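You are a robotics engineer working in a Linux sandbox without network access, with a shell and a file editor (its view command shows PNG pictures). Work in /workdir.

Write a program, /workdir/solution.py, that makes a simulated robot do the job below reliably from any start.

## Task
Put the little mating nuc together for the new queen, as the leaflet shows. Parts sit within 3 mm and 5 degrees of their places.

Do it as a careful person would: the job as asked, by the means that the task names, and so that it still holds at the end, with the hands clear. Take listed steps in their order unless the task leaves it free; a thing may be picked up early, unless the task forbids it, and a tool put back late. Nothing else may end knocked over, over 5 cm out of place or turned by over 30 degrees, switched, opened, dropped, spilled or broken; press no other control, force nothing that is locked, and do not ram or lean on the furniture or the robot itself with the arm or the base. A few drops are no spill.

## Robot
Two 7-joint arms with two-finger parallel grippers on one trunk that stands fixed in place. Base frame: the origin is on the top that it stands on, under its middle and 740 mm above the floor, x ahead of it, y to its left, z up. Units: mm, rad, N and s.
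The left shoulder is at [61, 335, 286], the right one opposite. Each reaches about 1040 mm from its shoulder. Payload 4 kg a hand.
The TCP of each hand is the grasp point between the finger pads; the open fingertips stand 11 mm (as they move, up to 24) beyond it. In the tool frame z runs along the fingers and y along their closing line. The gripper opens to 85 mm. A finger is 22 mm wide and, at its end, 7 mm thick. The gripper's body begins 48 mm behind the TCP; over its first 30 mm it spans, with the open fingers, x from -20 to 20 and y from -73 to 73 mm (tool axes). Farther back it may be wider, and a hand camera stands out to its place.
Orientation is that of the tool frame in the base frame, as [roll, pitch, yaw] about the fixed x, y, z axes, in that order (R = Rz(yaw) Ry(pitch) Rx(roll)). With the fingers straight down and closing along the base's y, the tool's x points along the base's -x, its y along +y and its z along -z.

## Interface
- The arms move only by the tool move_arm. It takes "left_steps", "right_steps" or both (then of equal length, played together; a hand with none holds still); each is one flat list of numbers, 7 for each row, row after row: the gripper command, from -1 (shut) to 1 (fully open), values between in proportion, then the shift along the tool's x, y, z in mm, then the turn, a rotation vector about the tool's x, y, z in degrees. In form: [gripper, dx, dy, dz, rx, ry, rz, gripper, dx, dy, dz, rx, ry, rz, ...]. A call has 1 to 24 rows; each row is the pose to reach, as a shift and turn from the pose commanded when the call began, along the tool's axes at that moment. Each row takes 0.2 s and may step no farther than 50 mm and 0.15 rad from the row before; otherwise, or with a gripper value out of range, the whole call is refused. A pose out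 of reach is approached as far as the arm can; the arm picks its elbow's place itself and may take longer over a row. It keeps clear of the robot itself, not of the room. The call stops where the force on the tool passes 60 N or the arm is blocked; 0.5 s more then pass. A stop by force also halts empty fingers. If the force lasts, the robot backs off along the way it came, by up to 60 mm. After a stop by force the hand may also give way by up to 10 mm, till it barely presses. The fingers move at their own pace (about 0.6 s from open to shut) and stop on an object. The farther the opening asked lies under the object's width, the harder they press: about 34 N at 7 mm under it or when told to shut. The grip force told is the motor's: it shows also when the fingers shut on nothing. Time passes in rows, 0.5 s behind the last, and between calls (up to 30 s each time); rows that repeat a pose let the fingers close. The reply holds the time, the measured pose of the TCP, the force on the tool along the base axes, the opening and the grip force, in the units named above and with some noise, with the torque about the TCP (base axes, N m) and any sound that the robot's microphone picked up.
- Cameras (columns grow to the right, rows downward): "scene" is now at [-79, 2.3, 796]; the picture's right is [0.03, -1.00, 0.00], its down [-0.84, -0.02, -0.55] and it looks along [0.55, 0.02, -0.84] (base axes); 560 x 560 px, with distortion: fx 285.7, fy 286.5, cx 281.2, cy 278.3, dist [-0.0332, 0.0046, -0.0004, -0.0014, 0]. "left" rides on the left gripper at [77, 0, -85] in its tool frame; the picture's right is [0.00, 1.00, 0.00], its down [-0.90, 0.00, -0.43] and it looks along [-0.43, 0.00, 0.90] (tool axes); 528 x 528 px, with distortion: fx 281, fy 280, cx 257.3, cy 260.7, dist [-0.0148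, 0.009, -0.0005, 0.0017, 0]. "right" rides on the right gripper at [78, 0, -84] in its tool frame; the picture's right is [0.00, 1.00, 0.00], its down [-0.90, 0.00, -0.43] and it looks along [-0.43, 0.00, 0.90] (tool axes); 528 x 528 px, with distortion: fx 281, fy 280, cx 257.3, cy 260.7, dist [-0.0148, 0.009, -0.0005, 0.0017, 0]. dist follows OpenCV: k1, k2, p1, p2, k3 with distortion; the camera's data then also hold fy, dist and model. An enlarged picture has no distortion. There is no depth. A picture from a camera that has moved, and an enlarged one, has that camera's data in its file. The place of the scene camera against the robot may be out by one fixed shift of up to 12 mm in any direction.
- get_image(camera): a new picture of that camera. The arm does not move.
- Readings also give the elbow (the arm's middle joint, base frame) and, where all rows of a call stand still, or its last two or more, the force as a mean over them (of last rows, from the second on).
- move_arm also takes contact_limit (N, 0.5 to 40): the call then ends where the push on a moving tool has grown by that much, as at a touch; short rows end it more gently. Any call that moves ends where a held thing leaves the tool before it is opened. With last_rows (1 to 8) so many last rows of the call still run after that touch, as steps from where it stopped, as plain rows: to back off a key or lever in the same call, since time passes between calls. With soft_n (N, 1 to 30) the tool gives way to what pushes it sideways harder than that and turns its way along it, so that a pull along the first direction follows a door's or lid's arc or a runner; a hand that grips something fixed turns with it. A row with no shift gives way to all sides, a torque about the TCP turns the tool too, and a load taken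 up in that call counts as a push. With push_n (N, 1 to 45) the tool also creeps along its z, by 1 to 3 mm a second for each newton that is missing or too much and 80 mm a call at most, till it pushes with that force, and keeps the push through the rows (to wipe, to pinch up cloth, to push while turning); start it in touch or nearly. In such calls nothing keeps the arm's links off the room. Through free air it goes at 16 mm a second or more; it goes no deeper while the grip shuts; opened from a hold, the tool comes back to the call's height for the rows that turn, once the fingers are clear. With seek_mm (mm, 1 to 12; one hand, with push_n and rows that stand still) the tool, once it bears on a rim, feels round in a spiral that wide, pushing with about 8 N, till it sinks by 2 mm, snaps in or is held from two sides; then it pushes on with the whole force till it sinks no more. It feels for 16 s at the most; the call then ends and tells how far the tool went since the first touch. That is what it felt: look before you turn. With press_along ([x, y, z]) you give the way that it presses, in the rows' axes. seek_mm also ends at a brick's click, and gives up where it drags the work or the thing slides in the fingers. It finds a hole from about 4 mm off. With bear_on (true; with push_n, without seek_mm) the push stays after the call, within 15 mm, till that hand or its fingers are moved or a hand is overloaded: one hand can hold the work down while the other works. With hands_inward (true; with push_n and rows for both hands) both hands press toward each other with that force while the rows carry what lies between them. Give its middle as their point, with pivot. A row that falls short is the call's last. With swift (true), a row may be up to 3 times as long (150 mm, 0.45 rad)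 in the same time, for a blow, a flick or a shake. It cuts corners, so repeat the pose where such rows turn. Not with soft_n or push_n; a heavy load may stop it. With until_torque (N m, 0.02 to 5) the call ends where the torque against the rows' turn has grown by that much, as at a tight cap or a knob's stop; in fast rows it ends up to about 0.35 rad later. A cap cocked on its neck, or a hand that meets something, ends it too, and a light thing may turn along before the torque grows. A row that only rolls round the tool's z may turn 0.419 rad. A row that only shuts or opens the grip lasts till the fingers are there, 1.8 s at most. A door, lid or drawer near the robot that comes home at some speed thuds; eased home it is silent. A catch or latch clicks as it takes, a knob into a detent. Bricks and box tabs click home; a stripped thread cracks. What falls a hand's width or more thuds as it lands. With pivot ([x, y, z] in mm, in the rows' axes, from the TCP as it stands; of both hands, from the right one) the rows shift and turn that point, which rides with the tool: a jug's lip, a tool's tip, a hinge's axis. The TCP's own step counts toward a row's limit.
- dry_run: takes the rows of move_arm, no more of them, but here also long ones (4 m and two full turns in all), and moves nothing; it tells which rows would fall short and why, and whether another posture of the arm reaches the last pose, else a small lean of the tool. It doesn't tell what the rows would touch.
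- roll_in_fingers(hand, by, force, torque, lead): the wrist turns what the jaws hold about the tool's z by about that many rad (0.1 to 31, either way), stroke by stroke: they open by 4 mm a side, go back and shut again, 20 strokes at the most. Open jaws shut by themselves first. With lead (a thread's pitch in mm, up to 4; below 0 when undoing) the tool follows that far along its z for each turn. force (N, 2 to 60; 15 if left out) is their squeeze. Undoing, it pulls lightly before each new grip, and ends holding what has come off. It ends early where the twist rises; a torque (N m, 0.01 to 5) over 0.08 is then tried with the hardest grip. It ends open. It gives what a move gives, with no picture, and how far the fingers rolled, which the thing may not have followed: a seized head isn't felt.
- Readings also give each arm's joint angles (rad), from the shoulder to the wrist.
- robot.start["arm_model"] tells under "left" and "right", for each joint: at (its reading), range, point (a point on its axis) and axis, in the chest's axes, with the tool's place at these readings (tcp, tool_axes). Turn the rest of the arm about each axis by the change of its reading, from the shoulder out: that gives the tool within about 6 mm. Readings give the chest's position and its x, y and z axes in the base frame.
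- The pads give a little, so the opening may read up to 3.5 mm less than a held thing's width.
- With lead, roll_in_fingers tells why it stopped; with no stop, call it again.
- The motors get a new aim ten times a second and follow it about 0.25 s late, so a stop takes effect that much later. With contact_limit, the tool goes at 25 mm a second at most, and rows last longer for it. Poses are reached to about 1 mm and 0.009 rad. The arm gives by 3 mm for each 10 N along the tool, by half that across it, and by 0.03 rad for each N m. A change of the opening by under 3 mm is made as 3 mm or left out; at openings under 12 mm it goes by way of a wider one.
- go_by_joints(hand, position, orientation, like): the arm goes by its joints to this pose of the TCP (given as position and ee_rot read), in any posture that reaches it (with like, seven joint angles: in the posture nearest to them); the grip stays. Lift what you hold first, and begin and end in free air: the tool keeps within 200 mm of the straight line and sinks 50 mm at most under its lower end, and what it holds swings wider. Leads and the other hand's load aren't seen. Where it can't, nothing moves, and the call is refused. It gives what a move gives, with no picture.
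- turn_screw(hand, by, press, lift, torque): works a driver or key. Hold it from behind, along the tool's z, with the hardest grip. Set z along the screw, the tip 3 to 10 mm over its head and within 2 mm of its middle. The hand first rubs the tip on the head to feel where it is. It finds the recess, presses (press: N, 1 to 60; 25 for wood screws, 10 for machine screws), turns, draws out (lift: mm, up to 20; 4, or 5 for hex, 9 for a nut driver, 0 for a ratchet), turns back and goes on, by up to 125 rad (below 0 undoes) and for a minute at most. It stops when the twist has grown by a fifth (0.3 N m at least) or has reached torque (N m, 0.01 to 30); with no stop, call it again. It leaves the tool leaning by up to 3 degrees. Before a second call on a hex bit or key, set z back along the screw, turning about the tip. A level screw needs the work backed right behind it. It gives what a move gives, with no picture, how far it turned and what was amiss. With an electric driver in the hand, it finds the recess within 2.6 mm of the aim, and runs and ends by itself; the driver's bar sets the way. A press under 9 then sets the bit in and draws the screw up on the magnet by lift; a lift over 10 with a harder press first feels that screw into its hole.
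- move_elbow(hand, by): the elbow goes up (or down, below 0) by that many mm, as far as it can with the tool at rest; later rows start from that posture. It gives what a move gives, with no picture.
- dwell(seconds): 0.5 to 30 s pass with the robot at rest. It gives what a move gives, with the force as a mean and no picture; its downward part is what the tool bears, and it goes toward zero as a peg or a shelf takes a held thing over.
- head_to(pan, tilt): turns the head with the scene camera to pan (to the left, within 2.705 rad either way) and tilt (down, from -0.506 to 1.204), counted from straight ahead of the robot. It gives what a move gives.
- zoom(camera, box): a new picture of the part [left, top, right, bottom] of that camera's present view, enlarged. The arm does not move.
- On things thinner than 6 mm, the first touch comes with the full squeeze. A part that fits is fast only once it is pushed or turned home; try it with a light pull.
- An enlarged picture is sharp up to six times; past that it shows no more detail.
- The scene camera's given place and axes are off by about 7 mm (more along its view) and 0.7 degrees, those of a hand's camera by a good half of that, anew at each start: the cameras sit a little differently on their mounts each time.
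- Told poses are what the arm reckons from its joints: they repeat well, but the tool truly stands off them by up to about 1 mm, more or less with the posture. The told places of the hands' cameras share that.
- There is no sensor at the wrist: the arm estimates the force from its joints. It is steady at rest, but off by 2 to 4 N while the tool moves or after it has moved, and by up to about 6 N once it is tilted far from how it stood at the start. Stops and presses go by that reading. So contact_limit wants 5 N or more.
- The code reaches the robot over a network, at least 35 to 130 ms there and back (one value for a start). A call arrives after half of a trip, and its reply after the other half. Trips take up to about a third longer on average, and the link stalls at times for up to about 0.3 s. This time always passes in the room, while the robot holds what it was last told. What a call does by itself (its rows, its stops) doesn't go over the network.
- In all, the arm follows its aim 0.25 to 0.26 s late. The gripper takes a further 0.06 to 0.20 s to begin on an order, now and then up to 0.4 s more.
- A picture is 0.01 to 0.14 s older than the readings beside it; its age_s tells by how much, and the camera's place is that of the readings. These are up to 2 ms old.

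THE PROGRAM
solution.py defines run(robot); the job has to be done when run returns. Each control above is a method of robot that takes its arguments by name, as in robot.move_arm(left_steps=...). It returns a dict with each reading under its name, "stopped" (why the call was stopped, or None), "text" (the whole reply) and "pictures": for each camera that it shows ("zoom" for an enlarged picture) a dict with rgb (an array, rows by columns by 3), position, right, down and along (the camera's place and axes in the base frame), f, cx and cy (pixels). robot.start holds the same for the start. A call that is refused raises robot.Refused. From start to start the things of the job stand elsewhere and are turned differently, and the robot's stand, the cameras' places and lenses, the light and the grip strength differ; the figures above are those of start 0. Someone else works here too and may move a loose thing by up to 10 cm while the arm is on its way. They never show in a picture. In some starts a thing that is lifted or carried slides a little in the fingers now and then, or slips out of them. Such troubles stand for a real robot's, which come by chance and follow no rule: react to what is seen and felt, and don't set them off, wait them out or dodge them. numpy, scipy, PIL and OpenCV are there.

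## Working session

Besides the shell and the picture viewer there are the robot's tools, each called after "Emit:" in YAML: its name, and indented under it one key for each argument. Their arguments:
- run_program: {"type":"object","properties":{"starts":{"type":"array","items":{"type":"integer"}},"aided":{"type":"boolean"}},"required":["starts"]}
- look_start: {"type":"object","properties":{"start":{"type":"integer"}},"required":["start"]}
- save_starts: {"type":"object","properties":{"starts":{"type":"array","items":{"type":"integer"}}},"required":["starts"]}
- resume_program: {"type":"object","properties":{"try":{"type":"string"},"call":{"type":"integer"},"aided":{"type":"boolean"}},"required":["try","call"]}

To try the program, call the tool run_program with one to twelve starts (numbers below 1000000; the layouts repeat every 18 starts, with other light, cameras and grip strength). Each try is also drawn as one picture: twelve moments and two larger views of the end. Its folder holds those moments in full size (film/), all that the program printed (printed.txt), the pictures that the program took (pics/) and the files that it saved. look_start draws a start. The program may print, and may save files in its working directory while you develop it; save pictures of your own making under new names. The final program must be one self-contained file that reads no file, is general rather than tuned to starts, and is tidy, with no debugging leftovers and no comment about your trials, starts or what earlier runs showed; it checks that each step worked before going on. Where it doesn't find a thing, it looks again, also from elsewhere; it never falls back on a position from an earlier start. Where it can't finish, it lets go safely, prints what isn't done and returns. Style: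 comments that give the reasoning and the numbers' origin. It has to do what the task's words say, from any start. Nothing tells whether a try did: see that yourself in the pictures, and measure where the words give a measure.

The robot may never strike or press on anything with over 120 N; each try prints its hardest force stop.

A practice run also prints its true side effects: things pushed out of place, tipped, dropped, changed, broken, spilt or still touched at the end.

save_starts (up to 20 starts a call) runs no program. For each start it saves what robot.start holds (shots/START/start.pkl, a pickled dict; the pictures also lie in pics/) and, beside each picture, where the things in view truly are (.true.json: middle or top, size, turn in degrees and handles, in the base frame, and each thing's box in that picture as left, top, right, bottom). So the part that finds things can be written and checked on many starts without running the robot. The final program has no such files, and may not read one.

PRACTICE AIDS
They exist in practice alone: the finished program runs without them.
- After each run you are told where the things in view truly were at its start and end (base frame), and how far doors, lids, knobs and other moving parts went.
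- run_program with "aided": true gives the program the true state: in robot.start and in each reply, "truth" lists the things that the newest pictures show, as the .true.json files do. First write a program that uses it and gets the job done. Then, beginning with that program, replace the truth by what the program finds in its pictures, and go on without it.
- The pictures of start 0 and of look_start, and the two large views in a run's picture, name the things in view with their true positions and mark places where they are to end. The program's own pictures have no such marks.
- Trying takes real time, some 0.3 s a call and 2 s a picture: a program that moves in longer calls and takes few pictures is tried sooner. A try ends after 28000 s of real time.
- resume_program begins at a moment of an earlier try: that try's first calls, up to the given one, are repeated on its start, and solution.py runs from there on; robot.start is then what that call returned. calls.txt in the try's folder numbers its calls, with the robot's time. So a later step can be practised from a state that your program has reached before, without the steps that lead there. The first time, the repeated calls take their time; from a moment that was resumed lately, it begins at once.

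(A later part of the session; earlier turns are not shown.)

```bash
cd /workdir; grep -n "====\|!!!!" runs/015_start55/log.txt | head -40; grep -n "====\|!!!!" runs/015_start62/log.txt | head -30; cat lg.py ov.py ov1.py
```

```text
39:==== install queen excluder
80:==== install feeder
116:==== install comb frame
130:!!!! Trouble('the comb frame has left the fingers')
131:==== install comb frame
250:!!!! Trouble('the comb frame does not go in')
251:==== install comb frame
361:!!!! Trouble('the comb frame does not go in')
362:==== install comb frame
495:!!!! Trouble('the comb frame does not go in')
496:==== install comb frame
637:!!!! Trouble('the comb frame does not go in')
638:==== install comb frame
720:!!!! Trouble('the comb frame does not go in')
721:==== install comb frame
42:==== install queen excluder
52:!!!! Trouble('the queen excluder has left the fingers')
53:==== install queen excluder
107:==== install feeder
120:!!!! Trouble('the feeder has left the fingers')
121:==== install feeder
137:!!!! Hemmed('there is no way to take the feeder and put it in')
138:==== install feeder
169:!!!! Hemmed('there is no way to take the feeder and put it in')
170:==== install feeder
186:!!!! Hemmed('there is no way to take the feeder and put it in')
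187:==== install feeder
198:!!!! Hemmed('there is no way to take the feeder and put it in')
199:==== install feeder
225:!!!! Hemmed('there is no way to take the feeder and put it in')
226:==== install feeder
236:!!!! Hemmed('there is no way to take the feeder and put it in')
237:==== install feeder
247:!!!! Hemmed('there is no way to take the feeder and put it in')
248:==== install feeder
258:!!!! Hemmed('there is no way to take the feeder and put it in')
import sys,re
# usage: lg.py run 'part name' occurrence_from count [moves]
L=open('runs/%s/log.txt'%sys.argv[1] if sys.argv[1][0]!='/' else sys.argv[1]+'/log.txt').read().split('==== install ')[1:]
if len(sys.argv)==2:
    for i,b in enumerate(L):
        t=re.findall(r' t(\d+) ',b) or ['?']; e=re.findall(r'!!!! (.*)',b); print(i,b.split('\n')[0],'t',t[0],t[-1],'entries',b.count('sight<try_entry'),e[0][8:-1] if e else '')
    sys.exit()
a,b=(list(map(int,sys.argv[2].split('-')))*2)[:2]; mx=int(sys.argv[3]) if len(sys.argv)>3 else 999; out=[]
for blk in L[a:b+1]:
    for l in blk.split('\n'):
        if re.match(r'#\d+ t\d+ . (shift_to|travel<(park|go_and))',l) and 'STOP' not in l and 'all' not in sys.argv: continue
        l=re.sub(r'<(try_entry|seat_part|insert|close_on|pick|find|inspect|hand_over)(?=[< ]|$)','',l); l=re.sub(r'stopped in row (\d+).*',r'\1',l); l=re.sub(r'\[( *-?\d\.\d? *){7}\]','',l); l=re.sub(r' +',' ',l)
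        if ' view ' in l: out.append(' v'+l.split()[2]+l.split()[3][0]); continue
        if 'track nuc body' in l: out.append(' |b '+' '.join(re.sub(r'True ','',l[15:]).split()[:2])); continue
        l=re.sub(r'track [a-z ]+','',l) if l.startswith(' track') and not out.append('') else l
        if l.startswith(' ') and re.match(r' [01]\.',l): out.append(l.replace('True ','')); continue
        if re.match(r'#\d+ t',l) and 'full' not in sys.argv: l=re.sub(r'\([^)]*\) ','',l,count=1)
        out.append(('' if l.startswith(' track') else '\n')+l.replace('True ',''))
print('\n'.join(''.join(out).split('\n')[:mx]))
from dev import *
SHAPES=[BOARD,LEAFLET,BODY]+[p.shape for st in list_steps() for p in st]
def things_of(state):
    L=[Thing(sh,T,h) for sh,(T,h) in zip(SHAPES,state)]
    for t in L:
        if t.holder=='body': t.holder=L[2]
    return L
def getview(d,n,cams=None):
    k=pickle.load(open(f'{d}/v{n:03d}.pk','rb')); c=Camera(k['camera']) if cams is None else cams[k['camera']]
    if cams is None: c.mount,c.cast=k['mount'],k['cast']
    T=k['told']; v=View(dict(rgb=cv2.imread(f'{d}/v{n:03d}.png')[:,:,::-1],f=k['f'],cx=k['centre'][0]+.5,cy=k['centre'][1]+.5,position=T[:3,3],right=T[:3,0],down=T[:3,1],along=T[:3,2]),c,k['tools'],k['openings'],k['balls'])
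    v.before=things_of(k['state']); p=f'{d}/s{n:03d}.pk'; v.after=things_of(pickle.load(open(p,'rb'))) if os.path.exists(p) else v.before; v.n=n
    return v
if __name__=='__main__':
    a=sys.argv[1:]; raw='raw' in a; sv='sv' in a; sc=1.5 if 'big' in a else 1; ims=[]
    for x in a:
        if x in('raw','sv','big'): continue
        if not x.isdigit(): d=x if x[0]=='/' else 'runs/'+x; continue
        if sv:
            st,m=pickle.load(open(d+'/survey.pk','rb')); cams=newmounts()
            for c in cams: cams[c].mount,cams[c].cast=m[c]
            v=getview(d,int(x),cams); L=things_of(st)
        else: v=getview(d,int(x)); L=v.after
        L=[t for t in L if t.T is not None]
        ims.append(label(overlay(v,[] if raw else [t for t in L if sv or t.shape not in(BOARD,LEAFLET)],L,sc),x))
    montage(ims,2 if sc>1 or len(ims)==4 else min(3,len(ims)))
# ov1.py RUN part n... : only this part's outline, cropped round it
from ov import *
names=['board','leaflet','body','queen','feeder','f1','f2','f3','vent','entrance','crown','cork','plug','roof']
a=sys.argv[1:]; ims=[]
for x in a:
    if x in names: k=names.index(x); continue
    if not x.isdigit(): d=x if x[0]=='/' else 'runs/'+x; continue
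    v=getview(d,int(x)); L=v.after; t=L[k]; L=[u for u in L if u.T is not None]
    im=overlay(v,[t],L,2); c,dep=v.project(apply(t.place(v.tools),t.shape.middle)); r=2*(t.shape.radius*1.3+15)*v.f/dep
    M=np.array([[200/r,0,200-2*c[0]*200/r],[0,200/r,200-2*c[1]*200/r]]); ims.append(label(cv2.warpAffine(im,M,(400,400)),x))
montage(ims,min(4,len(ims)))
```

View /workdir/runs/015_start55/film.png

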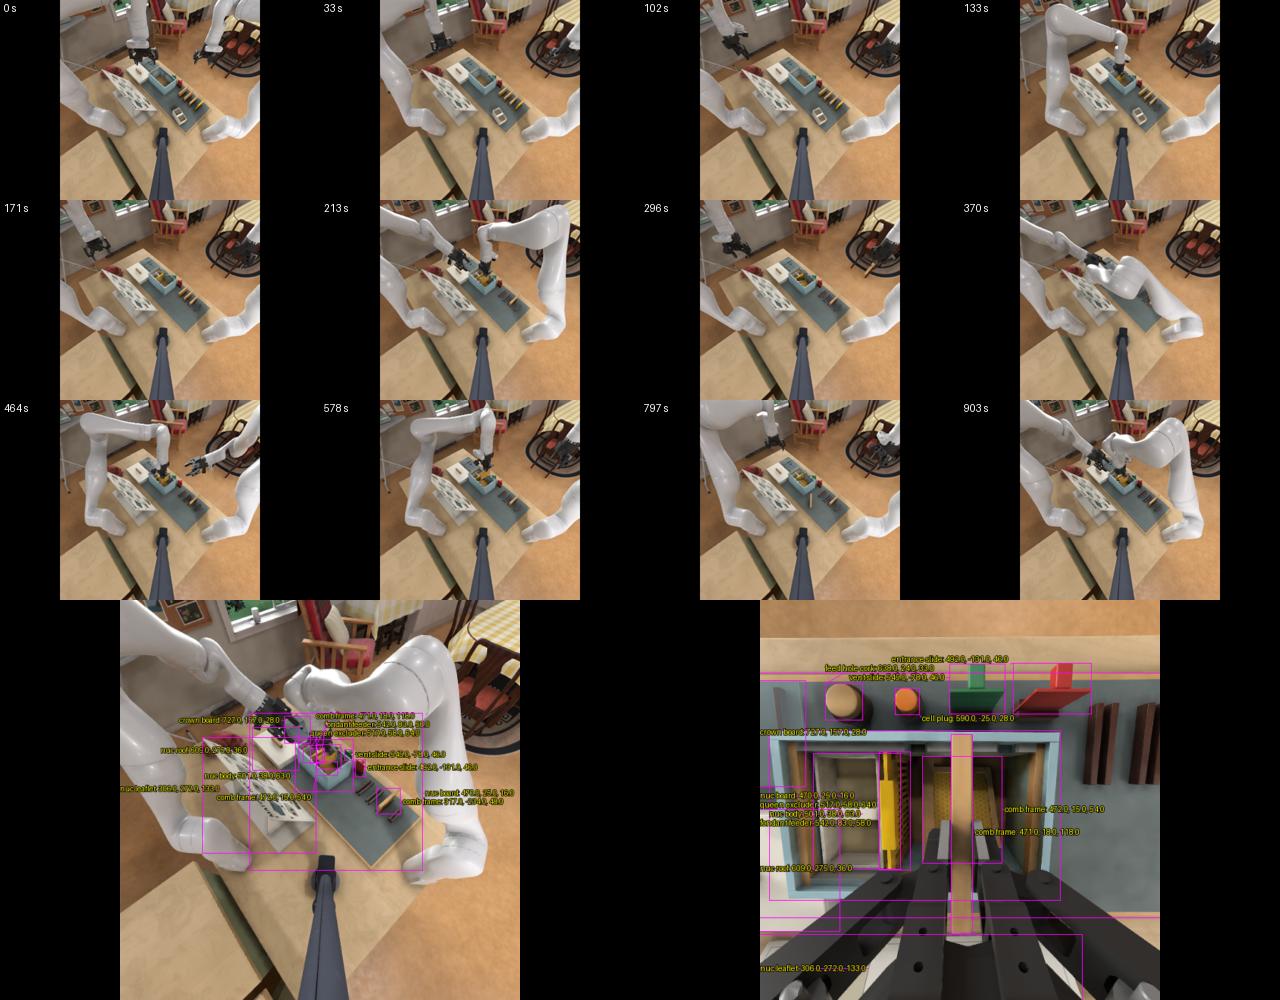

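```bash
cd /workdir && export OMP_NUM_THREADS=1 OPENBLAS_NUM_THREADS=1; sed -n 116,150p runs/015_start55/log.txt | cut -c1-200; sed -n 107,168p runs/015_start62/log.txt | cut -c1-190 | grep -v "travel<go_and"
```

```text
==== install comb frame
== plan comb frame right w 12 28 cost 0.0 (0.0 0.0 94.5|180.0 0.0 -90.0) lean 1 0.2s
#76 t171 l travel<park<reach_for<pick n=9 (441.1 419.5 351.3|-179.8 0.0 -134.7) err [ 1.1 -0.5  1.3] 0.24 F [ 0.9 -1.1  0.9] o85.2 [-1.1  0.4 -1.3  1.5  0.4  1.5  2.2] 
#77 t173 r travel<reach_for<pick n=8 (400.5 -152.1 159.4|179.5 -0.9 -45.0) err [-0.2 -0.2 -0.6] 0.26 F [ 1.2 -1.8  1.9] o27.6  
#78 view 26 right pick
   track comb frame 0.70 d1.7 (401.1 -153.3 10.3|-1.3 0.3 45.0)  inbody (-205.4 -62.4 0.1|-1.3 0.2 -0.4)
#79 t174 r close_on<pick n=2 (399.6 -150.7 127.5|-180.0 -1.1 -45.0) err [-0.   0.2  0.7] 0.41 F [ 2.1 -0.5  2.2] o27.6  
#80 t176 r feel_to<close_on<pick n=5 (400.0 -151.7 105.0|-180.0 -1.1 -45.0) err [ 0.1 -0.1  0.2] 0.00 F [ 1.2 -0.4  2.1] o27.6  
#81 t177 r jaws<close_on<pick n=1 (400.2 -151.8 104.8|-180.0 -1.1 -45.0) err [ 0.2 -0.1 -0.2] 0.00 F [ 1.2 -0.6  2.2] o12.0  
#82 t179 r feel_to<pick n=3 (399.8 -152.1 118.6|-180.0 -1.1 -45.0) err [-0.4 -0.3 -1.2] 0.00 F [ 2.3 -0.3  1.3] o12.0  
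#83 t180 r travel<pick n=1 (401.0 -151.5 130.6|-179.9 -1.1 -45.0) err [0.8 0.3 0.8] 0.06 F [ 1.  -1.3 -1. ] o12.0  
#84 view 27 right pick
   track comb frame 0.60 d0.5   slid (-1.0 -0.1 0.0|-0.0 0.3 -0.0) inbody (-204.1 -62.4 25.8|-1.4 -0.2 -0.4)
#85 t183 r travel<insert n=8 (450.8 -13.9 231.8|179.5 0.2 -44.6) err [-0.7  1.1 -1.8] 0.44 F [ 0.4 -0.8  1. ] o0.0  STOP exc
!!!! Trouble('the comb frame has left the fingers')
==== install comb frame
== plan comb frame right w 12 28 cost 0.0 (0.0 0.0 94.5|180.0 0.0 -90.0) lean 0 0.1s
#86 t185 r travel<reach_for<pick n=5 (359.6 -194.0 160.5|-179.7 -0.4 -44.6) err [-0.6 -0.2  0.9] 0.28 F [2.7 0.1 1.7] o27.9  
#87 view 28 right pick
   track comb frame 0.68 d1.4 (360.1 -193.3 10.8|-0.1 -0.2 45.0)  inbody (-262.7 -61.3 0.5|-0.1 -0.3 -0.4)
#88 t186 r close_on<pick n=2 (360.2 -193.5 126.3|-179.9 0.0 -44.9) err [ 0.5 -0.1 -1. ] 0.20 F [ 1.  -0.9  0.8] o27.9  
#89 t188 r feel_to<close_on<pick n=5 (359.8 -193.2 105.3|-180.0 -0.1 -44.9) err [-0.   0.2 -0. ] 0.13 F [0.2 0.3 2.2] o27.9  
#90 t189 r jaws<close_on<pick n=1 (359.9 -193.1 105.5|-180.0 -0.1 -44.9) err [0.1 0.1 0.2] 0.00 F [0.4 0.4 3. ] o12.0  
#91 t190 r feel_to<pick n=3 (359.4 -193.2 121.2|-180.0 -0.1 -44.9) err [-0.5 -0.1  0.7] 0.00 F [ 2.5 -1.5 -1.8] o12.0  
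#92 t191 r travel<pick n=1 (360.3 -193.3 129.6|-180.0 -0.1 -44.8) err [ 0.4 -0.2 -0.9] 0.11 F [ 0.1  0.  -1.2] o12.0  
#93 view 29 right pick
   track comb frame 0.57 d1.1   slid (-1.0 -0.1 0.1|-0.0 0.2 -0.0) inbody (-262.5 -60.9 24.6|-0.3 -0.1 -0.2)
#94 t194 r travel<insert n=10 (477.2 10.9 234.1|-180.0 0.5 -44.8) err [0.4 0.3 0.5] 0.36 F [ 1.1 -1.   1.9] o12.0 [ 0.8  0.6  0.1  1.3 -0.1  1.3 -1.4] 
#95 view 30 right sight<seat_part<insert
   track comb frame 0.50 d0.0   slid (-1.1 -0.1 0.1|-0.0 0.2 -0.0) inbody (-35.3 0.5 129.5|0.3 -0.1 -0.2)
   track nuc body 0.31 d1.6 (502.0 37.2 10.4|-0.1 -0.1 45.3) 
#96 t198 r feel_to<lower<try_entry<seat_part n=17 (477.9 10.4 178.4|-179.9 0.9 -44.7) err [ 0.7 -0.4 25.4] 0.42 F [ 2.1 -0.6  1.5] o12.0  STOP stopped in row 14 (right hand): the force on the tool cha
   ENTRY comb frame False (0.2 0.4 54.4|0.8 0.0 0.1)
#97 view 31 right sight<seat_part<insert
   track comb frame 0.55 d0.1   slid (-1.1 -0.2 0.2|-0.1 0.2 -0.0) inbody (-35.7 0.4 73.4|0.8 0.0 0.1)
==== install feeder
== plan feeder left w 12 28 cost 0.0 (0.0 0.0 83.5|180.0 0.0 0.0) lean 0 0.2s
#61 t133 l travel<reach_for<pick n=10 (165.8 -130.2 146.5|-180.0 -0.3 -53.2) err [-0.1  0.  -1.7] 0.24 F [-1.   0.9 -0.8] o27.5 [ 1.3  0.6 -0.1  1.7  0.1  0.9 -0.5] 
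#62 view 23 left pick
   track feeder 0.57 d2.0 (165.4 -129.0 9.2|-0.1 0.3 -53.3)  inbody (-324.0 56.9 -0.6|-0.1 0.3 -98.3)
#63 t134 l close_on<pick n=2 (166.4 -129.0 114.7|179.9 0.4 -53.2) err [0.5 0.3 0. ] 0.08 F [-1.5 -0.9  1. ] o27.5  
#64 t136 l feel_to<close_on<pick n=5 (165.7 -128.9 92.6|179.9 0.4 -53.2) err [-0.1  0.4 -0.1] 0.00 F [-0.4  0.2  0.6] o27.5  
#65 t137 l jaws<close_on<pick n=1 (165.7 -129.1 92.6|179.9 0.4 -53.3) err [ 0.  -0.2  0. ] 0.06 F [-0.5 -0.3  0.9] o11.9  
#66 t138 l feel_to<pick n=3 (166.1 -129.6 107.7|179.9 0.4 -53.2) err [ 0.4 -0.5  0.1] 0.06 F [-0.1 -0.5 -2.1] o11.9  
#67 t139 l travel<pick n=1 (165.1 -128.9 117.7|179.9 0.5 -53.2) err [-0.6  0.2  0.1] 0.13 F [ 0.2 -0.4 -1.4] o11.9  
#68 view 24 left pick
   track feeder 0.56 d0.3   slid (0.4 0.1 -0.3|-0.0 -0.1 0.0) inbody (-324.3 57.6 24.7|-0.1 0.6 -98.3)
#69 t141 l travel<insert n=15 (279.3 -43.5 220.2|179.7 -0.0 -83.0) err [-200.2 -148.4   -2.9] 51.99 F [-0.5  0.5 -0.2] o0.0 [ 0.8  0.4 -0.3  1.7  0.1  1.1  0.3] STOP exc
!!!! Trouble('the feeder has left the fingers')
==== install feeder
#71 view 25 left find
#73 view 26 left find
   best feeder spot<find 0.56 0.50 0.25 0.21 0.12 0.06 (250.1 -105.2 37.3|-41.3 -89.0 143.8)
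#74 t152 l travel<park<free_arm_for<inspect n=10 (440.8 418.9 350.7|-179.9 0.0 30.0) err [ 0.8 -1.1  0.7] 0.28 F [-1.3 -0.7  0.2] o85.3 [ 0.   0.2  0.3  1.5 -0.1  1.4 -0.2] 
#76 view 27 right inspect<find
#79 view 28 right inspect<find
   best feeder inspect<find 0.49 0.49 0.42 0.38 (249.7 -104.3 37.9|81.9 -89.7 20.0)
   best feeder inspect<find 0.49 0.47 0.11 0.11 (249.6 -104.3 37.9|89.1 -89.7 12.8)
   best feeder inspect<find 0.49 0.47 0.11 0.11 (249.6 -104.3 37.9|89.3 -89.7 12.7)
== no plan 0.0s
== no plan 0.1s
!!!! Hemmed('there is no way to take the feeder and put it in')
==== install feeder
#81 view 29 right find
#83 view 30 right find
#85 view 31 right find
#86 t177 r travel<park<free_arm_for<find n=10 (438.2 -419.8 350.1|179.6 -0.2 90.2) err [-1.8  0.2  0.1] 0.45 F [-0.8 -1.5 -1.2] o85.3 [-1.1  0.5 -1.5  1.5  0.5  1.6  1.3] 
#88 view 32 left find
#90 view 33 left find
#92 view 34 left find
#93 t187 l travel<park<find n=4 (440.4 420.1 351.3|180.0 0.2 179.9) err [0.4 0.1 1.3] 0.24 F [ 1.   0.2 -2.3] o85.3  
#94 view 35 scene find
   best feeder spot<find 0.65 0.26 0.12 0.06 0.05 0.05 (250.1 -105.3 37.1|-44.1 -89.4 146.5)
#96 view 36 right inspect<find
#98 view 37 right inspect<find
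   best feeder inspect<find 0.68 0.68 0.53 0.08 (250.2 -105.2 37.0|-25.7 -89.5 128.3)
   best feeder inspect<find 0.68 0.65 0.11 0.09 (250.2 -105.2 37.0|-24.3 -89.5 126.9)
   best feeder inspect<find 0.68 0.65 0.11 0.09 (250.2 -105.2 37.0|-24.3 -89.5 127.0)
== no plan 0.0s
== no plan 0.1s
#100 t210 r travel<park<make_room n=38 (440.1 -419.5 349.9|179.9 -0.3 -149.9) err [ 0.1  0.5 -0.1] 0.30 F [ 0.5 -2.5 -1.8] o85.3 [-0.7  0.2 -0.6  1.5  0.1  1.5 -2.5] 
#102 t219 l travel<make_room n=36 (330.2 -111.4 138.6|179.9 -20.1 -90.1) err [-0.7  0.3  0.3] 0.17 F [ 0.3 -0.2  0.7] o0.0 [ 0.7  0.5 -0.2  1.8 -0.2  0.5  0.8] 
#103 t222 l feel_to<make_room n=12 (330.5 -131.0 83.3|179.9 -20.1 -90.1) err [-0.4  0.5 -0.5] 0.17 F [-1.   0.9  1.4] o0.0  
#104 t226 l feel_to<make_room n=18 (264.3 -131.6 84.2|179.9 -20.1 -90.1) err [18.8 -0.6  0.9] 0.00 F [-1.3  1.3  1.6] o0.0  STOP stopped in row 16 (left hand): the force on the tool changed 
#105 t228 l make_room n=3 (269.9 -113.7 134.7|179.9 -20.1 -90.1) err [ 0.5 -1.  -1.1] 0.00 F [-1.2 -0.3  0.8] o0.0  
```

```bash
cd /workdir && export OMP_NUM_THREADS=1 OPENBLAS_NUM_THREADS=1; grep -n " view " runs/015_start55/log.txt | sed -n 28,60p | awk '{printf "%s%s(%s) ", $3, substr($4,1,1), substr($5,1,12)}'; grep -n "best comb frame" runs/015_start55/log.txt | head; python ov.py 015_start55 raw 30 33 34 35
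```

```text
28r(pick) 29r(pick) 30r(sight<seat_p) 31r(sight<seat_p) 32r(sight<seat_p) 33r(sight<seat_p) 34r(sight<seat_p) 35l(sight<seat_p) 36r(sight<seat_p) 37l(sight<seat_p) 38r(sight<seat_p) 39l(sight<seat_p) 40r(sight<seat_p) 41l(sight<seat_p) 42r(sight<seat_p) 43l(sight<seat_p) 44r(sight<seat_p) 45l(sight<seat_p) 46r(sight<seat_p) 47l(sight<seat_p) 48r(sight<seat_p) 49l(sight<seat_p) 50r(sight<seat_p) 51l(sight<seat_p) 52r(sight<seat_p) 53l(sight<seat_p) 54r(sight<seat_p) 55l(sight<seat_p) 56r(sight<seat_p) 57l(sight<seat_p) 58r(sight<seat_p) 59l(sight<seat_p) 60r(sight<seat_p) 28:   best comb frame spot<survey<get_bearings 0.53 (401.6 -153.9 10.5|-0.8 0.3 44.9)
29:   best comb frame spot<survey<get_bearings 0.48 (361.0 -193.9 10.1|-0.2 -0.2 45.6)
30:   best comb frame spot<survey<get_bearings 0.48 (320.2 -232.7 8.5|-0.1 -1.5 45.4)
512:   best comb frame inspect<find 0.51 0.50 0.17 0.00 (294.7 -43.2 9.5|-0.1 0.1 90.1)
513:   best comb frame inspect<find 0.51 0.50 0.20 0.20 (294.7 -43.2 9.5|-0.1 0.1 90.1)
514:   best comb frame inspect<find 0.51 0.50 0.20 0.20 (294.7 -43.2 9.5|-0.1 0.1 90.1)
749:   best comb frame spot<find 0.54 0.54 0.20 0.20 0.17 0.11 0.02 (293.9 -46.6 9.5|0.1 -0.7 -89.9)
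754:   best comb frame inspect<find 0.58 0.58 0.58 0.23 (292.7 -45.6 9.4|0.0 -0.1 90.4)
755:   best comb frame inspect<find 0.58 0.58 0.21 0.15 (292.7 -45.6 9.4|0.1 0.1 -89.6)
756:   best comb frame inspect<find 0.58 0.58 0.16 0.16 (292.7 -45.6 9.4|0.0 0.1 -89.6)
```

View /workdir/m.png

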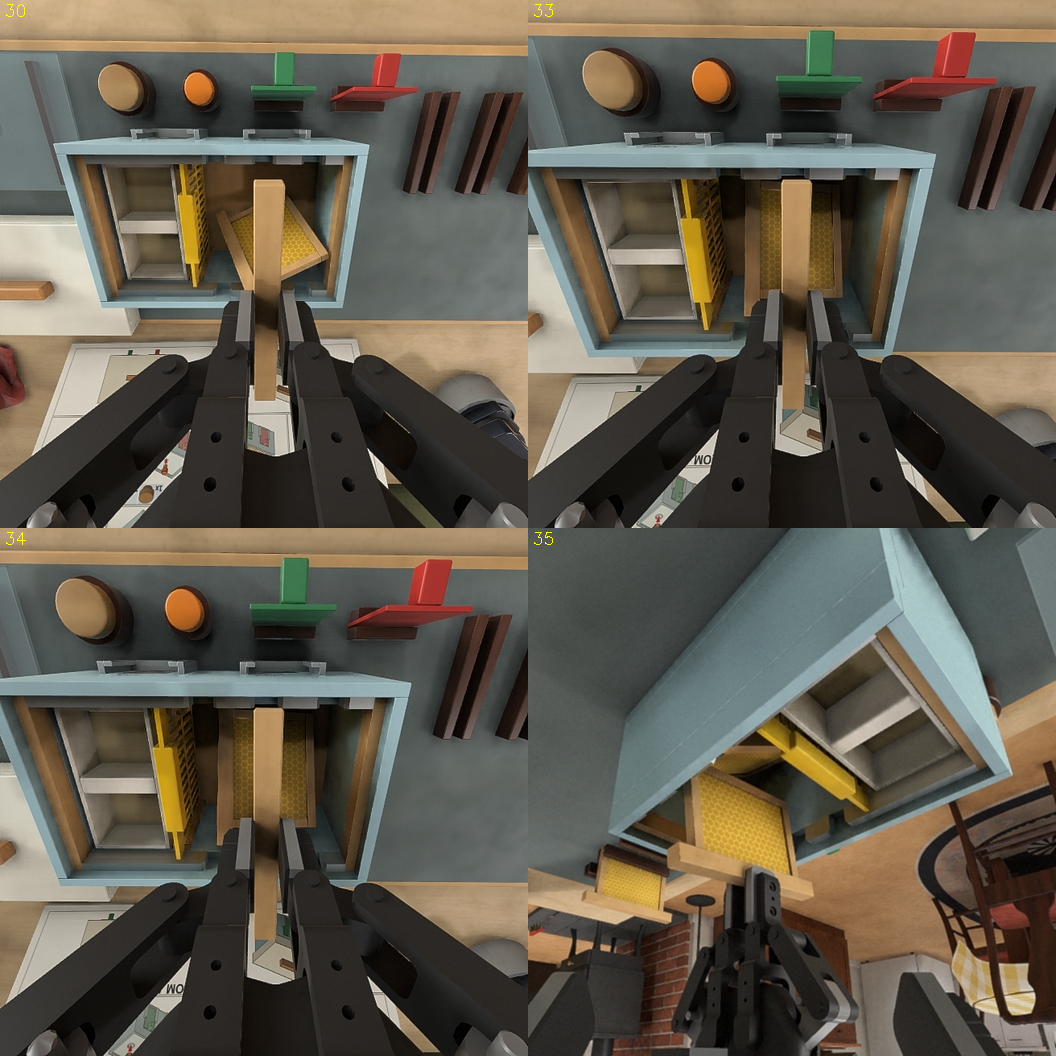

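```bash
cd /workdir && ls runs | sed 's/_start.*//' | uniq -c | tr '\n' ' '; echo; for d in runs/00[3-9]_* runs/015_*; do [ -f $d/log.txt ] && grep -B1 "has left the fingers" $d/log.txt | grep -v "^--" | paste - - | awk -v d=$d '{n=$0; sub(/.*Trouble\(.the /,"",n); sub(/ has left.*/,"",n); print substr(d,6), $2,$3,$4,$5,$6,$7,substr($8,1,5), n}'; done; cat drop.py nd.py; cat src/d_find.py | sed -n 1,200p
```

```text
      1 002       1 003       1 004       1 005       4 006       1 007       7 008      11 009      11 010      10 011       1 013       1 014      12 015       2 sim 
008_start0 t163 l travel<insert n=12 (416.4 63.0 225.4 feeder
008_start13 t475 r travel<insert n=10 (366.8 -169.6 231.5 comb frame
009_start22 t186 r travel<insert n=8 (387.2 29.1 232.5 comb frame
009_start31 t351 l travel<set_down<hand_over n=18 (124.9 -133.0 166.3 entrance slide
009_start32 t204 r travel<insert n=9 (539.8 -124.0 230.6 comb frame
009_start32 t477 l travel<insert n=11 (377.9 378.8 195.3 roof
015_start54 t199 l feel_to<pick n=3 (358.3 -193.5 119.7 comb frame
015_start55 t183 r travel<insert n=8 (450.8 -13.9 231.8 comb frame
015_start62 t74 l feel_to<pick n=3 (277.7 -272.1 125.7 queen excluder
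015_start62 t141 l travel<insert n=15 (279.3 -43.5 220.2 feeder
015_start65 t102 l travel<insert n=15 (429.9 16.2 239.8 queen excluder
# ---- practice-only: let some parts fall on the way, to try the recovery
_CAP[0] = 1300; _D = {}
@_wrap(Watch, "survey")
def _survey2(old, self):
    old(self)
    rng = np.random.default_rng(int(self.robot.start["pictures"]["scene"]["rgb"].astype(np.int64).sum() % 1000003))
    names = ["queen excluder", "feeder", "comb frame", "vent slide", "entrance slide", "crown board", "cork", "cell plug", "roof"]
    p = np.array([2, 1, 2, 1.5, 1.5, 2, 1.5, 1.5, 1]); kinds = rng.choice(names, _NDROP, replace=False, p=p / p.sum())
    _D.update({k: rng.random() for k in kinds})
    print("drops", {str(k): round(v, 2) for k, v in _D.items()})
@_wrap(Cell, "travel")
def _travel(old, self, arm, goal, rows=None):
    part = self.load(arm)
    if part is not None and part.name in _D and rows is not None and _who().split("<")[0] in ("insert", "hand_over", "set_down"):
        k = min(int(_D.pop(part.name) * len(rows)), len(rows) - 1)
        self.play(arm, rows[:k])
        _log("   DROP", part.name, _f(inv(self.body.T) @ part.place(self.tools())))
        w = min(arm.opening + 8, 85) / 42.5 - 1
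        self.robot.move_arm(**{arm.name + "_steps": [w, 0, 0, 0, 0, 0, 0] * 2})
        self.play(arm, [arm.T])
        rows = rows[k:]
    return old(self, arm, goal, rows)
_NDROP = 2
# ---------------------------------------------------------------- searching pictures for a shape

def painted(view, things):
    """What these things and the robot put into every second pixel of a picture: distances and colour numbers."""
    rays = view.rays(np.stack(np.meshgrid(*(np.arange(0, n, 2) for n in view.size)), -1)).astype(np.float32)
    depth, colour = np.full(rays.shape[:2], np.inf, np.float32), np.full(rays.shape[:2], -1)
    for thing in [t for t in things if not t.shape.clear] + view.grippers():
        T = thing.place(view.tools)
        eye = apply(inv(T), view.T[:3, 3])
        for solid in thing.shape.solids:
            pixels = view.project(apply(T, solid.corners))[0] / 2
            (x0, y0), (x1, y1) = np.clip([pixels.min(0), pixels.max(0) + 2], 0, 9999).astype(int)
            rate = rays[y0:y1, x0:x1] @ (T[:3, :3] @ solid.normals.T).astype(np.float32) + 1e-9
            cross = (solid.offsets - solid.normals @ eye).astype(np.float32) / rate
            enter = np.where(rate < 0, cross, 0).max(-1)
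            hit = (enter < np.where(rate > 0, cross, np.inf).min(-1)) & (enter < depth[y0:y1, x0:x1])
            depth[y0:y1, x0:x1][hit] = enter[hit]
            colour[y0:y1, x0:x1][hit] = COLOUR_NUMBER.get(solid.colour, -1)
    for *centre, radius in () if view.balls is None else view.balls:
        way = centre - view.T[:3, 3]
        depth[rays @ way > np.sqrt(max(way @ way - radius ** 2, 0))] = 0
    return rays, depth, colour


class Clues:
    """How much each pixel of a picture speaks for or against a shape's colours, given the things already known."""

    def __init__(self, view, shape, known):
        self.view, self.shape = view, shape
        self.rays, self.depth, colour = painted(view, known)
        tints = view.tints()[::2, ::2]
        explained = np.where(colour == COLOUR_NUMBER["paper"], 1, likeness(tints, colour) * (colour >= 0))
        explained = cv2.dilate(explained.astype(np.float32), np.ones((2, 2)))
        self.colours, self.layer = np.unique(shape.spots[1], return_inverse=True)
        like = np.stack([likeness(tints, c) for c in self.colours])
        self.gain, self.loss = like * (1 - 0.9 * explained) * (self.depth > 100), 0.5 * (1 - like)
        self.any_gain = self.gain.max(0)

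    def cells(self, pixels):
        x, y = np.moveaxis(np.clip(pixels / 2 + 0.5, 0, np.array(self.depth.shape[::-1]) - 1).astype(int), -1, 0)
        return y, x

    def scores(self, R, p):
        """For many poses at once: the share of the shape's picture with the right colour, less that with a wrong one.
        Where the colour goes on beyond the outline, it belongs to something larger and counts less."""
        view, (points, _, shares) = self.view, self.shape.spots
        eye = view.T[:3, 3]
        way = np.einsum("nij,ni->nj", R, eye - p) - self.shape.middle
        world = points @ R.transpose(0, 2, 1) + p[:, None]
        pixels = view.project(world)[0]
        y, x = self.cells(pixels)
        open_ = view.contains(pixels) & (np.linalg.norm(world - eye, axis=2) < self.depth[y, x] + 8)
        weight = shares[np.argmax(way @ DIRECTIONS.T, 1)] * open_
        rim = view.project(self.shape.hull @ R.transpose(0, 2, 1) + p[:, None])[0]
        rim = rim[np.arange(len(p))[:, None], np.argmax(rim @ COMPASS.T, 1)]
        around = np.concatenate([rim, (rim + np.roll(rim, 1, 1)) / 2], 1)
        margin = 2 + 6 * view.f / np.linalg.norm(way, axis=1)  # 6 mm, and 2 pixels for the blur
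        around += unit(around - around.mean(1, keepdims=True)) * margin[:, None, None]
        beyond = self.any_gain[self.cells(around)].mean(1)
        return (np.sum(weight * self.gain[self.layer, y, x], 1) * (1 - beyond)
                - np.sum(weight * self.loss[self.layer, y, x], 1))

    def guesses(self, R, heights):
        """Places for the shape in these turns and at these heights that put a spot of it on a pixel of its colour."""
        points, _, shares = self.shape.spots
        spot = RANDOM.choice(len(points), len(R), p=shares.sum(0, float) / shares.sum(dtype=float))
        rays = np.zeros((len(R), 3))
        for layer, gain in enumerate(self.gain):
            chance = (cv2.blur(gain, (2, 2)) ** 3 * (self.rays[..., 2] < -0.25)).ravel().astype(float) + 1e-12
            some = self.layer[spot] == layer
            rays[some] = self.rays.reshape(-1, 3)[RANDOM.choice(len(chance), some.sum(), p=chance / chance.sum())]
        lever, eye = np.einsum("nij,nj->ni", R, points[spot]), self.view.T[:3, 3]
        return eye + rays * ((heights + lever[:, 2] - eye[2]) / np.minimum(rays[:, 2], -0.1))[:, None] - lever


COMPASS = np.array([(np.cos(a), np.sin(a)) for a in np.arange(8) * np.pi / 4])


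def search(shape, views, known, stands_on=None, near=None, around=130, wanted=6):
    """The likeliest rough poses of a shape: upright on a top of a given height, or else in any turn.

    Guesses from the pixels of its colours climb in random steps; a guess that lies flat on the mat stays flat.
    """
    clues = [Clues(view, shape, known) for view in views]

    def lowest(R):
        return (shape.hull @ R.transpose(0, 2, 1))[..., 2].min(1)

    def score(R, p):
        middle = p + R @ shape.middle
        fair = (p[:, 2] + lowest(R) > -3) & (np.abs(middle[:, :2] - (450, 0)) < (550, 800)).all(1)  # within reach
        fair &= (R[:, 2, 2] > 0.2) | (not shape.clear)  # so wide a sheet doesn't land on its back
        if near is not None:
            fair &= np.linalg.norm(middle[:, :2] - near[:2], axis=1) < around + shape.radius
        return np.where(fair, sum(c.scores(R, p) for c in clues), -9)

    def distinct(R, p, scores, count, mm, degrees):
        middles, taken, free = p + R @ shape.middle, [], np.ones(len(p), bool)
        while len(taken) < count and free.any():
            i = np.flatnonzero(free)[scores[free].argmax()]
            taken.append(i)
            free &= ((np.linalg.norm(middles - middles[i], axis=1) > mm)
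                     | (np.sum(R * R[i], (1, 2)) < 1 + 2 * np.cos(np.radians(degrees))))
        return np.array(taken)

    count = 4000
    kind = RANDOM.integers(0, 3 if stands_on is None else 1, count)  # upright, lying, or anyhow
    R = np.where((kind == 1)[:, None, None], shape.rests[RANDOM.integers(0, len(shape.rests), count)], np.eye(3))
    R = Rotation.from_euler("z", RANDOM.uniform(0, 2 * np.pi, (count, 1))).as_matrix() @ R
    flat = kind < 2
    R[~flat] = Rotation.random(np.sum(~flat), RANDOM).as_matrix()
    flat &= (RANDOM.random(count) < 0.7) | (stands_on is not None)
    heights = (MAT if stands_on is None else stands_on) + ~flat * 110 * RANDOM.random(count) ** 3 - lowest(R)
    p = np.vstack([c.guesses(R[k], heights[k]) for c, k in zip(clues, np.array_split(np.arange(count), len(clues)))])
    scores = score(R, p)
    for keep, size in zip((100, 80, 60, 50, 40, 30, 24, 20, 16, 14, 12, 12), np.geomspace(0.3, 0.02, 12)):
        best = distinct(R, p, scores, keep, 0.4 * shape.radius, 35)
        parents = np.repeat(best, 800 // keep)
        R, p, flat = R[parents], p[parents], flat[parents]
        steps = RANDOM.normal(0, size, (len(p), 6)) * RANDOM.uniform(0.2, 1.3, (len(p), 2)).repeat(3, 1)
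        steps[flat, 2:5], steps[::800 // keep] = 0, 0
        middles = p + R @ shape.middle + steps[:, :3] * 0.7 * shape.radius
        R = Rotation.from_rotvec(1.5 * steps[:, 3:]).as_matrix() @ R
        p = middles - R @ shape.middle
        scores = score(R, p)
    poses = [pose(p[i], R[i]) for i in distinct(R, p, scores, wanted, 0.4 * shape.radius, 35)]
    if shape is CROWN:  # its black knob is easier to find than the clear sheet
        poses += [pose(apply(T, KNOB.middle)) @ turn(EZ, degrees) @ pose(-KNOB.middle)
                  for T in search(KNOB, views, known, near=near, around=around + 60, wanted=2)
                  for degrees in range(0, 360, 15)]
    return poses


def balance(view, things=()):
    """Learn a camera's colour cast from the mat: from where it is known to lie, else from the commonest dark grey."""
    rays, _, colour = painted(view, things)
    tints = view.tints()[::2, ::2]
    if things:
        tints = tints[colour == COLOUR_NUMBER["mat"]]
    else:
        ground = view.T[:2, 3] + rays[..., :2] * (view.T[2, 3] / np.maximum(-rays[..., 2:], 0.01))
        tints = tints[(np.abs(ground - (500, 0)) < (250, 400)).all(-1)]
    tints = tints[(np.abs(tints - (0, 0, 4.5)) < (0.15, 0.15, 0.4)).all(1), :2]
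    if len(tints) > 200:
        some = tints[::len(tints) // 200]
        close = np.linalg.norm(some[:, None] - some, axis=2) < 0.025
        view.camera.cast[:2] += some[close[close.sum(1).argmax()]].mean(0)


def search_board(view):
    """The two ways round in which the board's rectangle covers the most grey mat and the least bare wood."""
    best = -np.inf, None
    grid = np.stack([*np.meshgrid(np.arange(-800, 800, 5), np.arange(-600, 600, 5)), np.full((240, 320), MAT)], -1)
    middle = shift(450)
    tints = view.tints(view.project(apply(middle, grid))[0])
    evidence = (likeness(tints, COLOUR_NUMBER["mat"]) - (tints[..., 0] - tints[..., 1] > 0.35)).astype(np.float32)
    for degrees in range(180):
        T = turn(EZ, degrees)
        turned = sample(evidence, (apply(T, grid)[..., :2] - grid[0, 0, :2]) / 5)
        cover = cv2.blur(turned, (846 // 5, 306 // 5), borderType=cv2.BORDER_CONSTANT)
        if cover.max() > best[0]:
            best = cover.max(), middle @ T @ shift(*grid.reshape(-1, 3)[cover.argmax(), :2])
    return [best[1], best[1] @ turn(EZ, 180)]


def gap_between(thing, others):
    """The narrowest gap from a resting thing to the others and the table; below 0 where it would reach into one."""
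    points = apply(thing.T, thing.shape.probes)
    gaps = [points[:, 2].min()]
    for other in others:
        if other is not thing and other.holder is not thing and not other.held:
            T = other.place()
            gaps.append(other.shape.distance(apply(inv(T), points)).min())
            gaps.append(thing.shape.distance(apply(inv(thing.T) @ T, other.shape.probes)).min())
    return min(gaps)


def standing(T, give=1.0):
    """A prior for fit: the thing stands level at this pose's height, give or take so many mm."""
    return shift(*T[:3, 3]) @ turn(EZ, heading(T)), [50, 50, give, 0.003, 0.003, 0.5]


def best_of(thing, poses, views, others, reaches=(8, 4, 2, 1.2), within=0.8, prior=None):
    """Fit the thing from each of these poses and leave it at the best; the results as (score, pose), best first."""
    results = []
    for thing.T in poses:
        fit(views, [thing], others, reaches, prior and {thing: prior(thing.T)})
        score = agreement(views, thing, others, within)
        if prior is None:  # a resting thing neither floats nor sinks into another
            score /= 1 + (gap_between(thing, others) / (5 * within)) ** 4
        results.append((score, thing.T))
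    results.sort(key=lambda result: -result[0])
    thing.T = results[0][1]
    return results
```

```bash
cd /workdir && sed -n 60,253p src/a_geo.py
```

```text
def nudged(T, step):
    """T shifted by step[:3] and turned about its own origin by step[3:], both in the parent's axes."""
    return pose(T[:3, 3] + step[:3], rot(step[3:]) @ T[:3, :3])


def step_between(A, B):
    return np.concatenate([B[:3, 3] - A[:3, 3], rotvec(B[:3, :3] @ A[:3, :3].T)])


def even_directions(count):
    z, a = 1 - (2 * np.arange(count) + 1) / count, np.arange(count) * np.pi * (3 - np.sqrt(5))
    return np.c_[np.sqrt(1 - z * z) * np.cos(a), np.sqrt(1 - z * z) * np.sin(a), z]


DIRECTIONS = even_directions(150)


# ---------------------------------------------------------------- shapes made of convex solids

class Solid:
    """A convex solid between two matching polygons; round ones show no creases along their side."""

    def __init__(self, low, high, colour, round_=False):
        self.low, self.high = np.array(low, float), np.array(high, float)
        self.colour, self.round = colour, round_
        self.corners = np.vstack([self.low, self.high])
        middle = self.corners.mean(0)
        anchors = np.vstack([self.low, self.low[:1], self.high[:1]])
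        cap = np.cross(self.low[1] - self.low[0], self.low[2] - self.low[1])
        normals = unit(np.vstack([np.cross(np.roll(self.low, -1, 0) - self.low, self.high - self.low), cap, cap]))
        self.normals = normals * np.sign(np.sum(normals * (anchors - middle), 1))[:, None]
        self.offsets = np.sum(self.normals * anchors, 1)

    def edges(self):
        """Each edge as (start, end, normal of one face, normal of the other, is it a crease)."""
        n, N = len(self.low), self.normals
        for i in range(n):
            j = (i + 1) % n
            yield self.low[i], self.low[j], N[i], N[n], True
            yield self.high[i], self.high[j], N[i], N[n + 1], True
            yield self.low[i], self.high[i], N[i], N[i - 1], not self.round

    def skin(self, gap):
        """Points spread over the faces, about gap apart, and the normal at each."""
        def spread(length):
            count = max(1, int(round(length / gap)))
            return (np.arange(count) + 0.5) / count

        n, points, normals = len(self.low), [], []
        for i in range(n):
            a, b, c, d = self.low[i], self.low[(i + 1) % n], self.high[i], self.high[(i + 1) % n]
            side = np.linalg.norm(b - a)
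            if self.round and i % max(1, int(gap / side)):
                continue
            for u in spread(side):
                for v in spread(np.linalg.norm(c - a)):
                    points.append((a + u * (b - a)) * (1 - v) + (c + u * (d - c)) * v)
                    normals.append(self.normals[i])
        for ring, normal in ((self.low, self.normals[n]), (self.high, self.normals[n + 1])):
            e1 = unit(ring[1] - ring[0])
            e2 = np.cross(normal, e1)
            u, v = (ring - ring[0]) @ e1, (ring - ring[0]) @ e2
            for a in u.min() + spread(np.ptp(u)) * np.ptp(u):
                for b in v.min() + spread(np.ptp(v)) * np.ptp(v):
                    p = ring[0] + a * e1 + b * e2
                    if np.all(self.normals @ p - self.offsets < 1e-6):
                        points.append(p)
                        normals.append(normal)
        return np.array(points), np.array(normals)


def box(x0, x1, y0, y1, z0, z1, colour=None):
    ring = [(x0, y0), (x1, y0), (x1, y1), (x0, y1)]
    return Solid([(x, y, z0) for x, y in ring], [(x, y, z1) for x, y in ring], colour)


def cone(r0, r1, z0, z1, colour=None, x=0.0, y=0.0, sides=24):
    a = np.arange(sides) * 2 * np.pi / sides
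    low, high = ([(x + r * np.cos(t), y + r * np.sin(t), z) for t in a] for r, z in ((r0, z0), (r1, z1)))
    return Solid(low, high, colour, round_=True)


class Shape:
    """A union of solids, with sample points along its edges and over its skin.

    holes: round openings (x, y, z, radius) whose rims show. hollows: solids cut out of it, where another thing may
    be; they count for distances only.
    """

    def __init__(self, solids, gap=3.0, holes=(), clear=False, hollows=()):
        self.solids, self.gap, self.holes, self.clear = solids, gap, holes, clear
        self.hollow = hollows and Shape(hollows)
        self.normals = np.vstack([s.normals for s in solids]).astype(np.float32)
        self.offsets = np.concatenate([s.offsets for s in solids]).astype(np.float32)
        self.firsts = np.cumsum([0] + [len(s.offsets) for s in solids[:-1]])
        self.corners = np.vstack([s.corners for s in solids])
        self.low, self.high = self.corners.min(0), self.corners.max(0)
        self.middle = (self.low + self.high) / 2
        self.radius = np.linalg.norm(self.corners - self.middle, axis=1).max()

    def distances(self, points):
        """For each point and solid: how far outside the point is (a lower bound; below 0 inside)."""
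        return np.maximum.reduceat(points.astype(np.float32) @ self.normals.T - self.offsets, self.firsts, axis=1)

    def distance(self, points):
        outside = self.distances(points).min(1)
        return np.maximum(outside, -self.hollow.distance(points)) if self.hollow else outside

    def entries(self, starts, ends, inset=0.0):
        """For each line and solid: at which share of the line it enters the solid, or inf."""
        first = np.atleast_2d(starts).astype(np.float32) @ self.normals.T - self.offsets + np.float32(inset)
        rate = ends.astype(np.float32) @ self.normals.T - self.offsets + np.float32(inset) - first
        rate[np.abs(rate) < 1e-6] = 1e-6
        cross = -first / rate
        enter = np.maximum(np.maximum.reduceat(np.where(rate < 0, cross, 0), self.firsts, axis=1), 0)
        leave = np.minimum(np.minimum.reduceat(np.where(rate > 0, cross, 1), self.firsts, axis=1), 1)
        return np.where(enter < leave, enter, np.inf)

    def hides(self, eye, points, inset=0.15):
        """Which of the points does the shape hide from the eye?"""
        return self.entries(eye, points, inset).min(1) < np.inf

    def colour_on(self, starts, ends):
        """The number of the first colour that each line meets, or -1."""
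        entries = self.entries(starts, ends)
        numbers = np.array([COLOUR_NUMBER[s.colour] for s in self.solids])
        return np.where(entries.min(1) < np.inf, numbers[entries.argmin(1)], -1)

    @cached_property
    def edges(self):
        """Samples along the edges, without the seams where solids of one colour join."""
        rows = []
        for solid in self.solids:
            for a, b, n1, n2, crease in solid.edges():
                count = max(1, int(round(np.linalg.norm(b - a) / self.gap)))
                rows += [(a + (k + 0.5) / count * (b - a), unit(b - a), n1, n2, crease, solid.colour)
                         for k in range(count)]
        points, along, n1, n2, crease, colour = (np.array(c) for c in zip(*rows))
        alike = colour[:, None] == np.array([s.colour for s in self.solids])
        keep = self.distances(points).min(1) > -0.05
        for side in (n1 - 0.5 * n2, n2 - 0.5 * n1):
            keep &= ~np.any((self.distances(points + 0.3 * side) < 0) & alike, axis=1) | ~crease
        edges = dict(points=points[keep], along=along[keep], n1=n1[keep], n2=n2[keep], crease=crease[keep],
                     colour=colour[keep])
        for x, y, z, r in self.holes:
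            a = np.linspace(0, 2 * np.pi, int(4 * np.pi * r / self.gap), endpoint=False)
            out = np.c_[np.cos(a), np.sin(a), 0 * a]
            ring = dict(points=(x, y, z) + r * out, along=np.cross(EZ, out), n1=np.tile(EZ, (len(a), 1)), n2=-out,
                        crease=np.ones(len(a), bool), colour=np.full(len(a), self.solids[0].colour))
            edges = {key: np.concatenate([edges[key], ring[key]]) for key in edges}
        return edges

    @cached_property
    def skin(self):
        """Samples over the faces that are open to the air."""
        parts = [s.skin(2 * self.gap) for s in self.solids]
        points, normals = (np.vstack(c) for c in zip(*parts))
        colour = np.concatenate([[COLOUR_NUMBER[s.colour]] * len(p) for s, (p, _) in zip(self.solids, parts)])
        keep = self.distances(points + 0.3 * normals).min(1) > 0
        return dict(points=points[keep], normals=normals[keep], colour=colour[keep])

    @cached_property
    def spots(self):
        """A few skin samples, and how much of the shape's picture each stands for when seen from each direction."""
        pick = RANDOM.permutation(len(self.skin["points"]))[:int(100 + self.radius / 2)]
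        points, normals, colour = (self.skin[key][pick] for key in ("points", "normals", "colour"))
        shares = np.array([np.maximum(normals @ d, 0) * ~self.hides(points + 1000 * d, points) for d in DIRECTIONS])
        return points, colour, (shares / shares.sum(1).max()).astype(np.float32)

    @cached_property
    def hull(self):
        corners = self.corners[ConvexHull(self.corners).vertices]
        return corners[np.unique(np.argmax(DIRECTIONS[::4] @ (corners - self.middle).T, 1))]

    @cached_property
    def probes(self):
        """Points enough to tell whether the shape touches something."""
        edge = self.edges["points"]
        return np.vstack([self.corners, edge[::max(1, len(edge) // 200)]])

    @cached_property
    def rests(self):
        """The turns in which the shape can lie on a flat top."""
        weight = self.skin["points"].mean(0)
        turns = []
        for plane in np.unique(np.round(ConvexHull(self.corners).equations, 4), axis=0):
            R = Rotation.align_vectors([-EZ], [plane[:3]])[0].as_matrix()
            foot = self.corners[self.corners @ plane[:3] + plane[3] > -0.1] @ R.T
            if cv2.pointPolygonTest(cv2.convexHull(foot[:, :2].astype(np.float32)), tuple(R[:2] @ weight), True) > 1:
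                turns.append(R)
        return np.array(turns)
```

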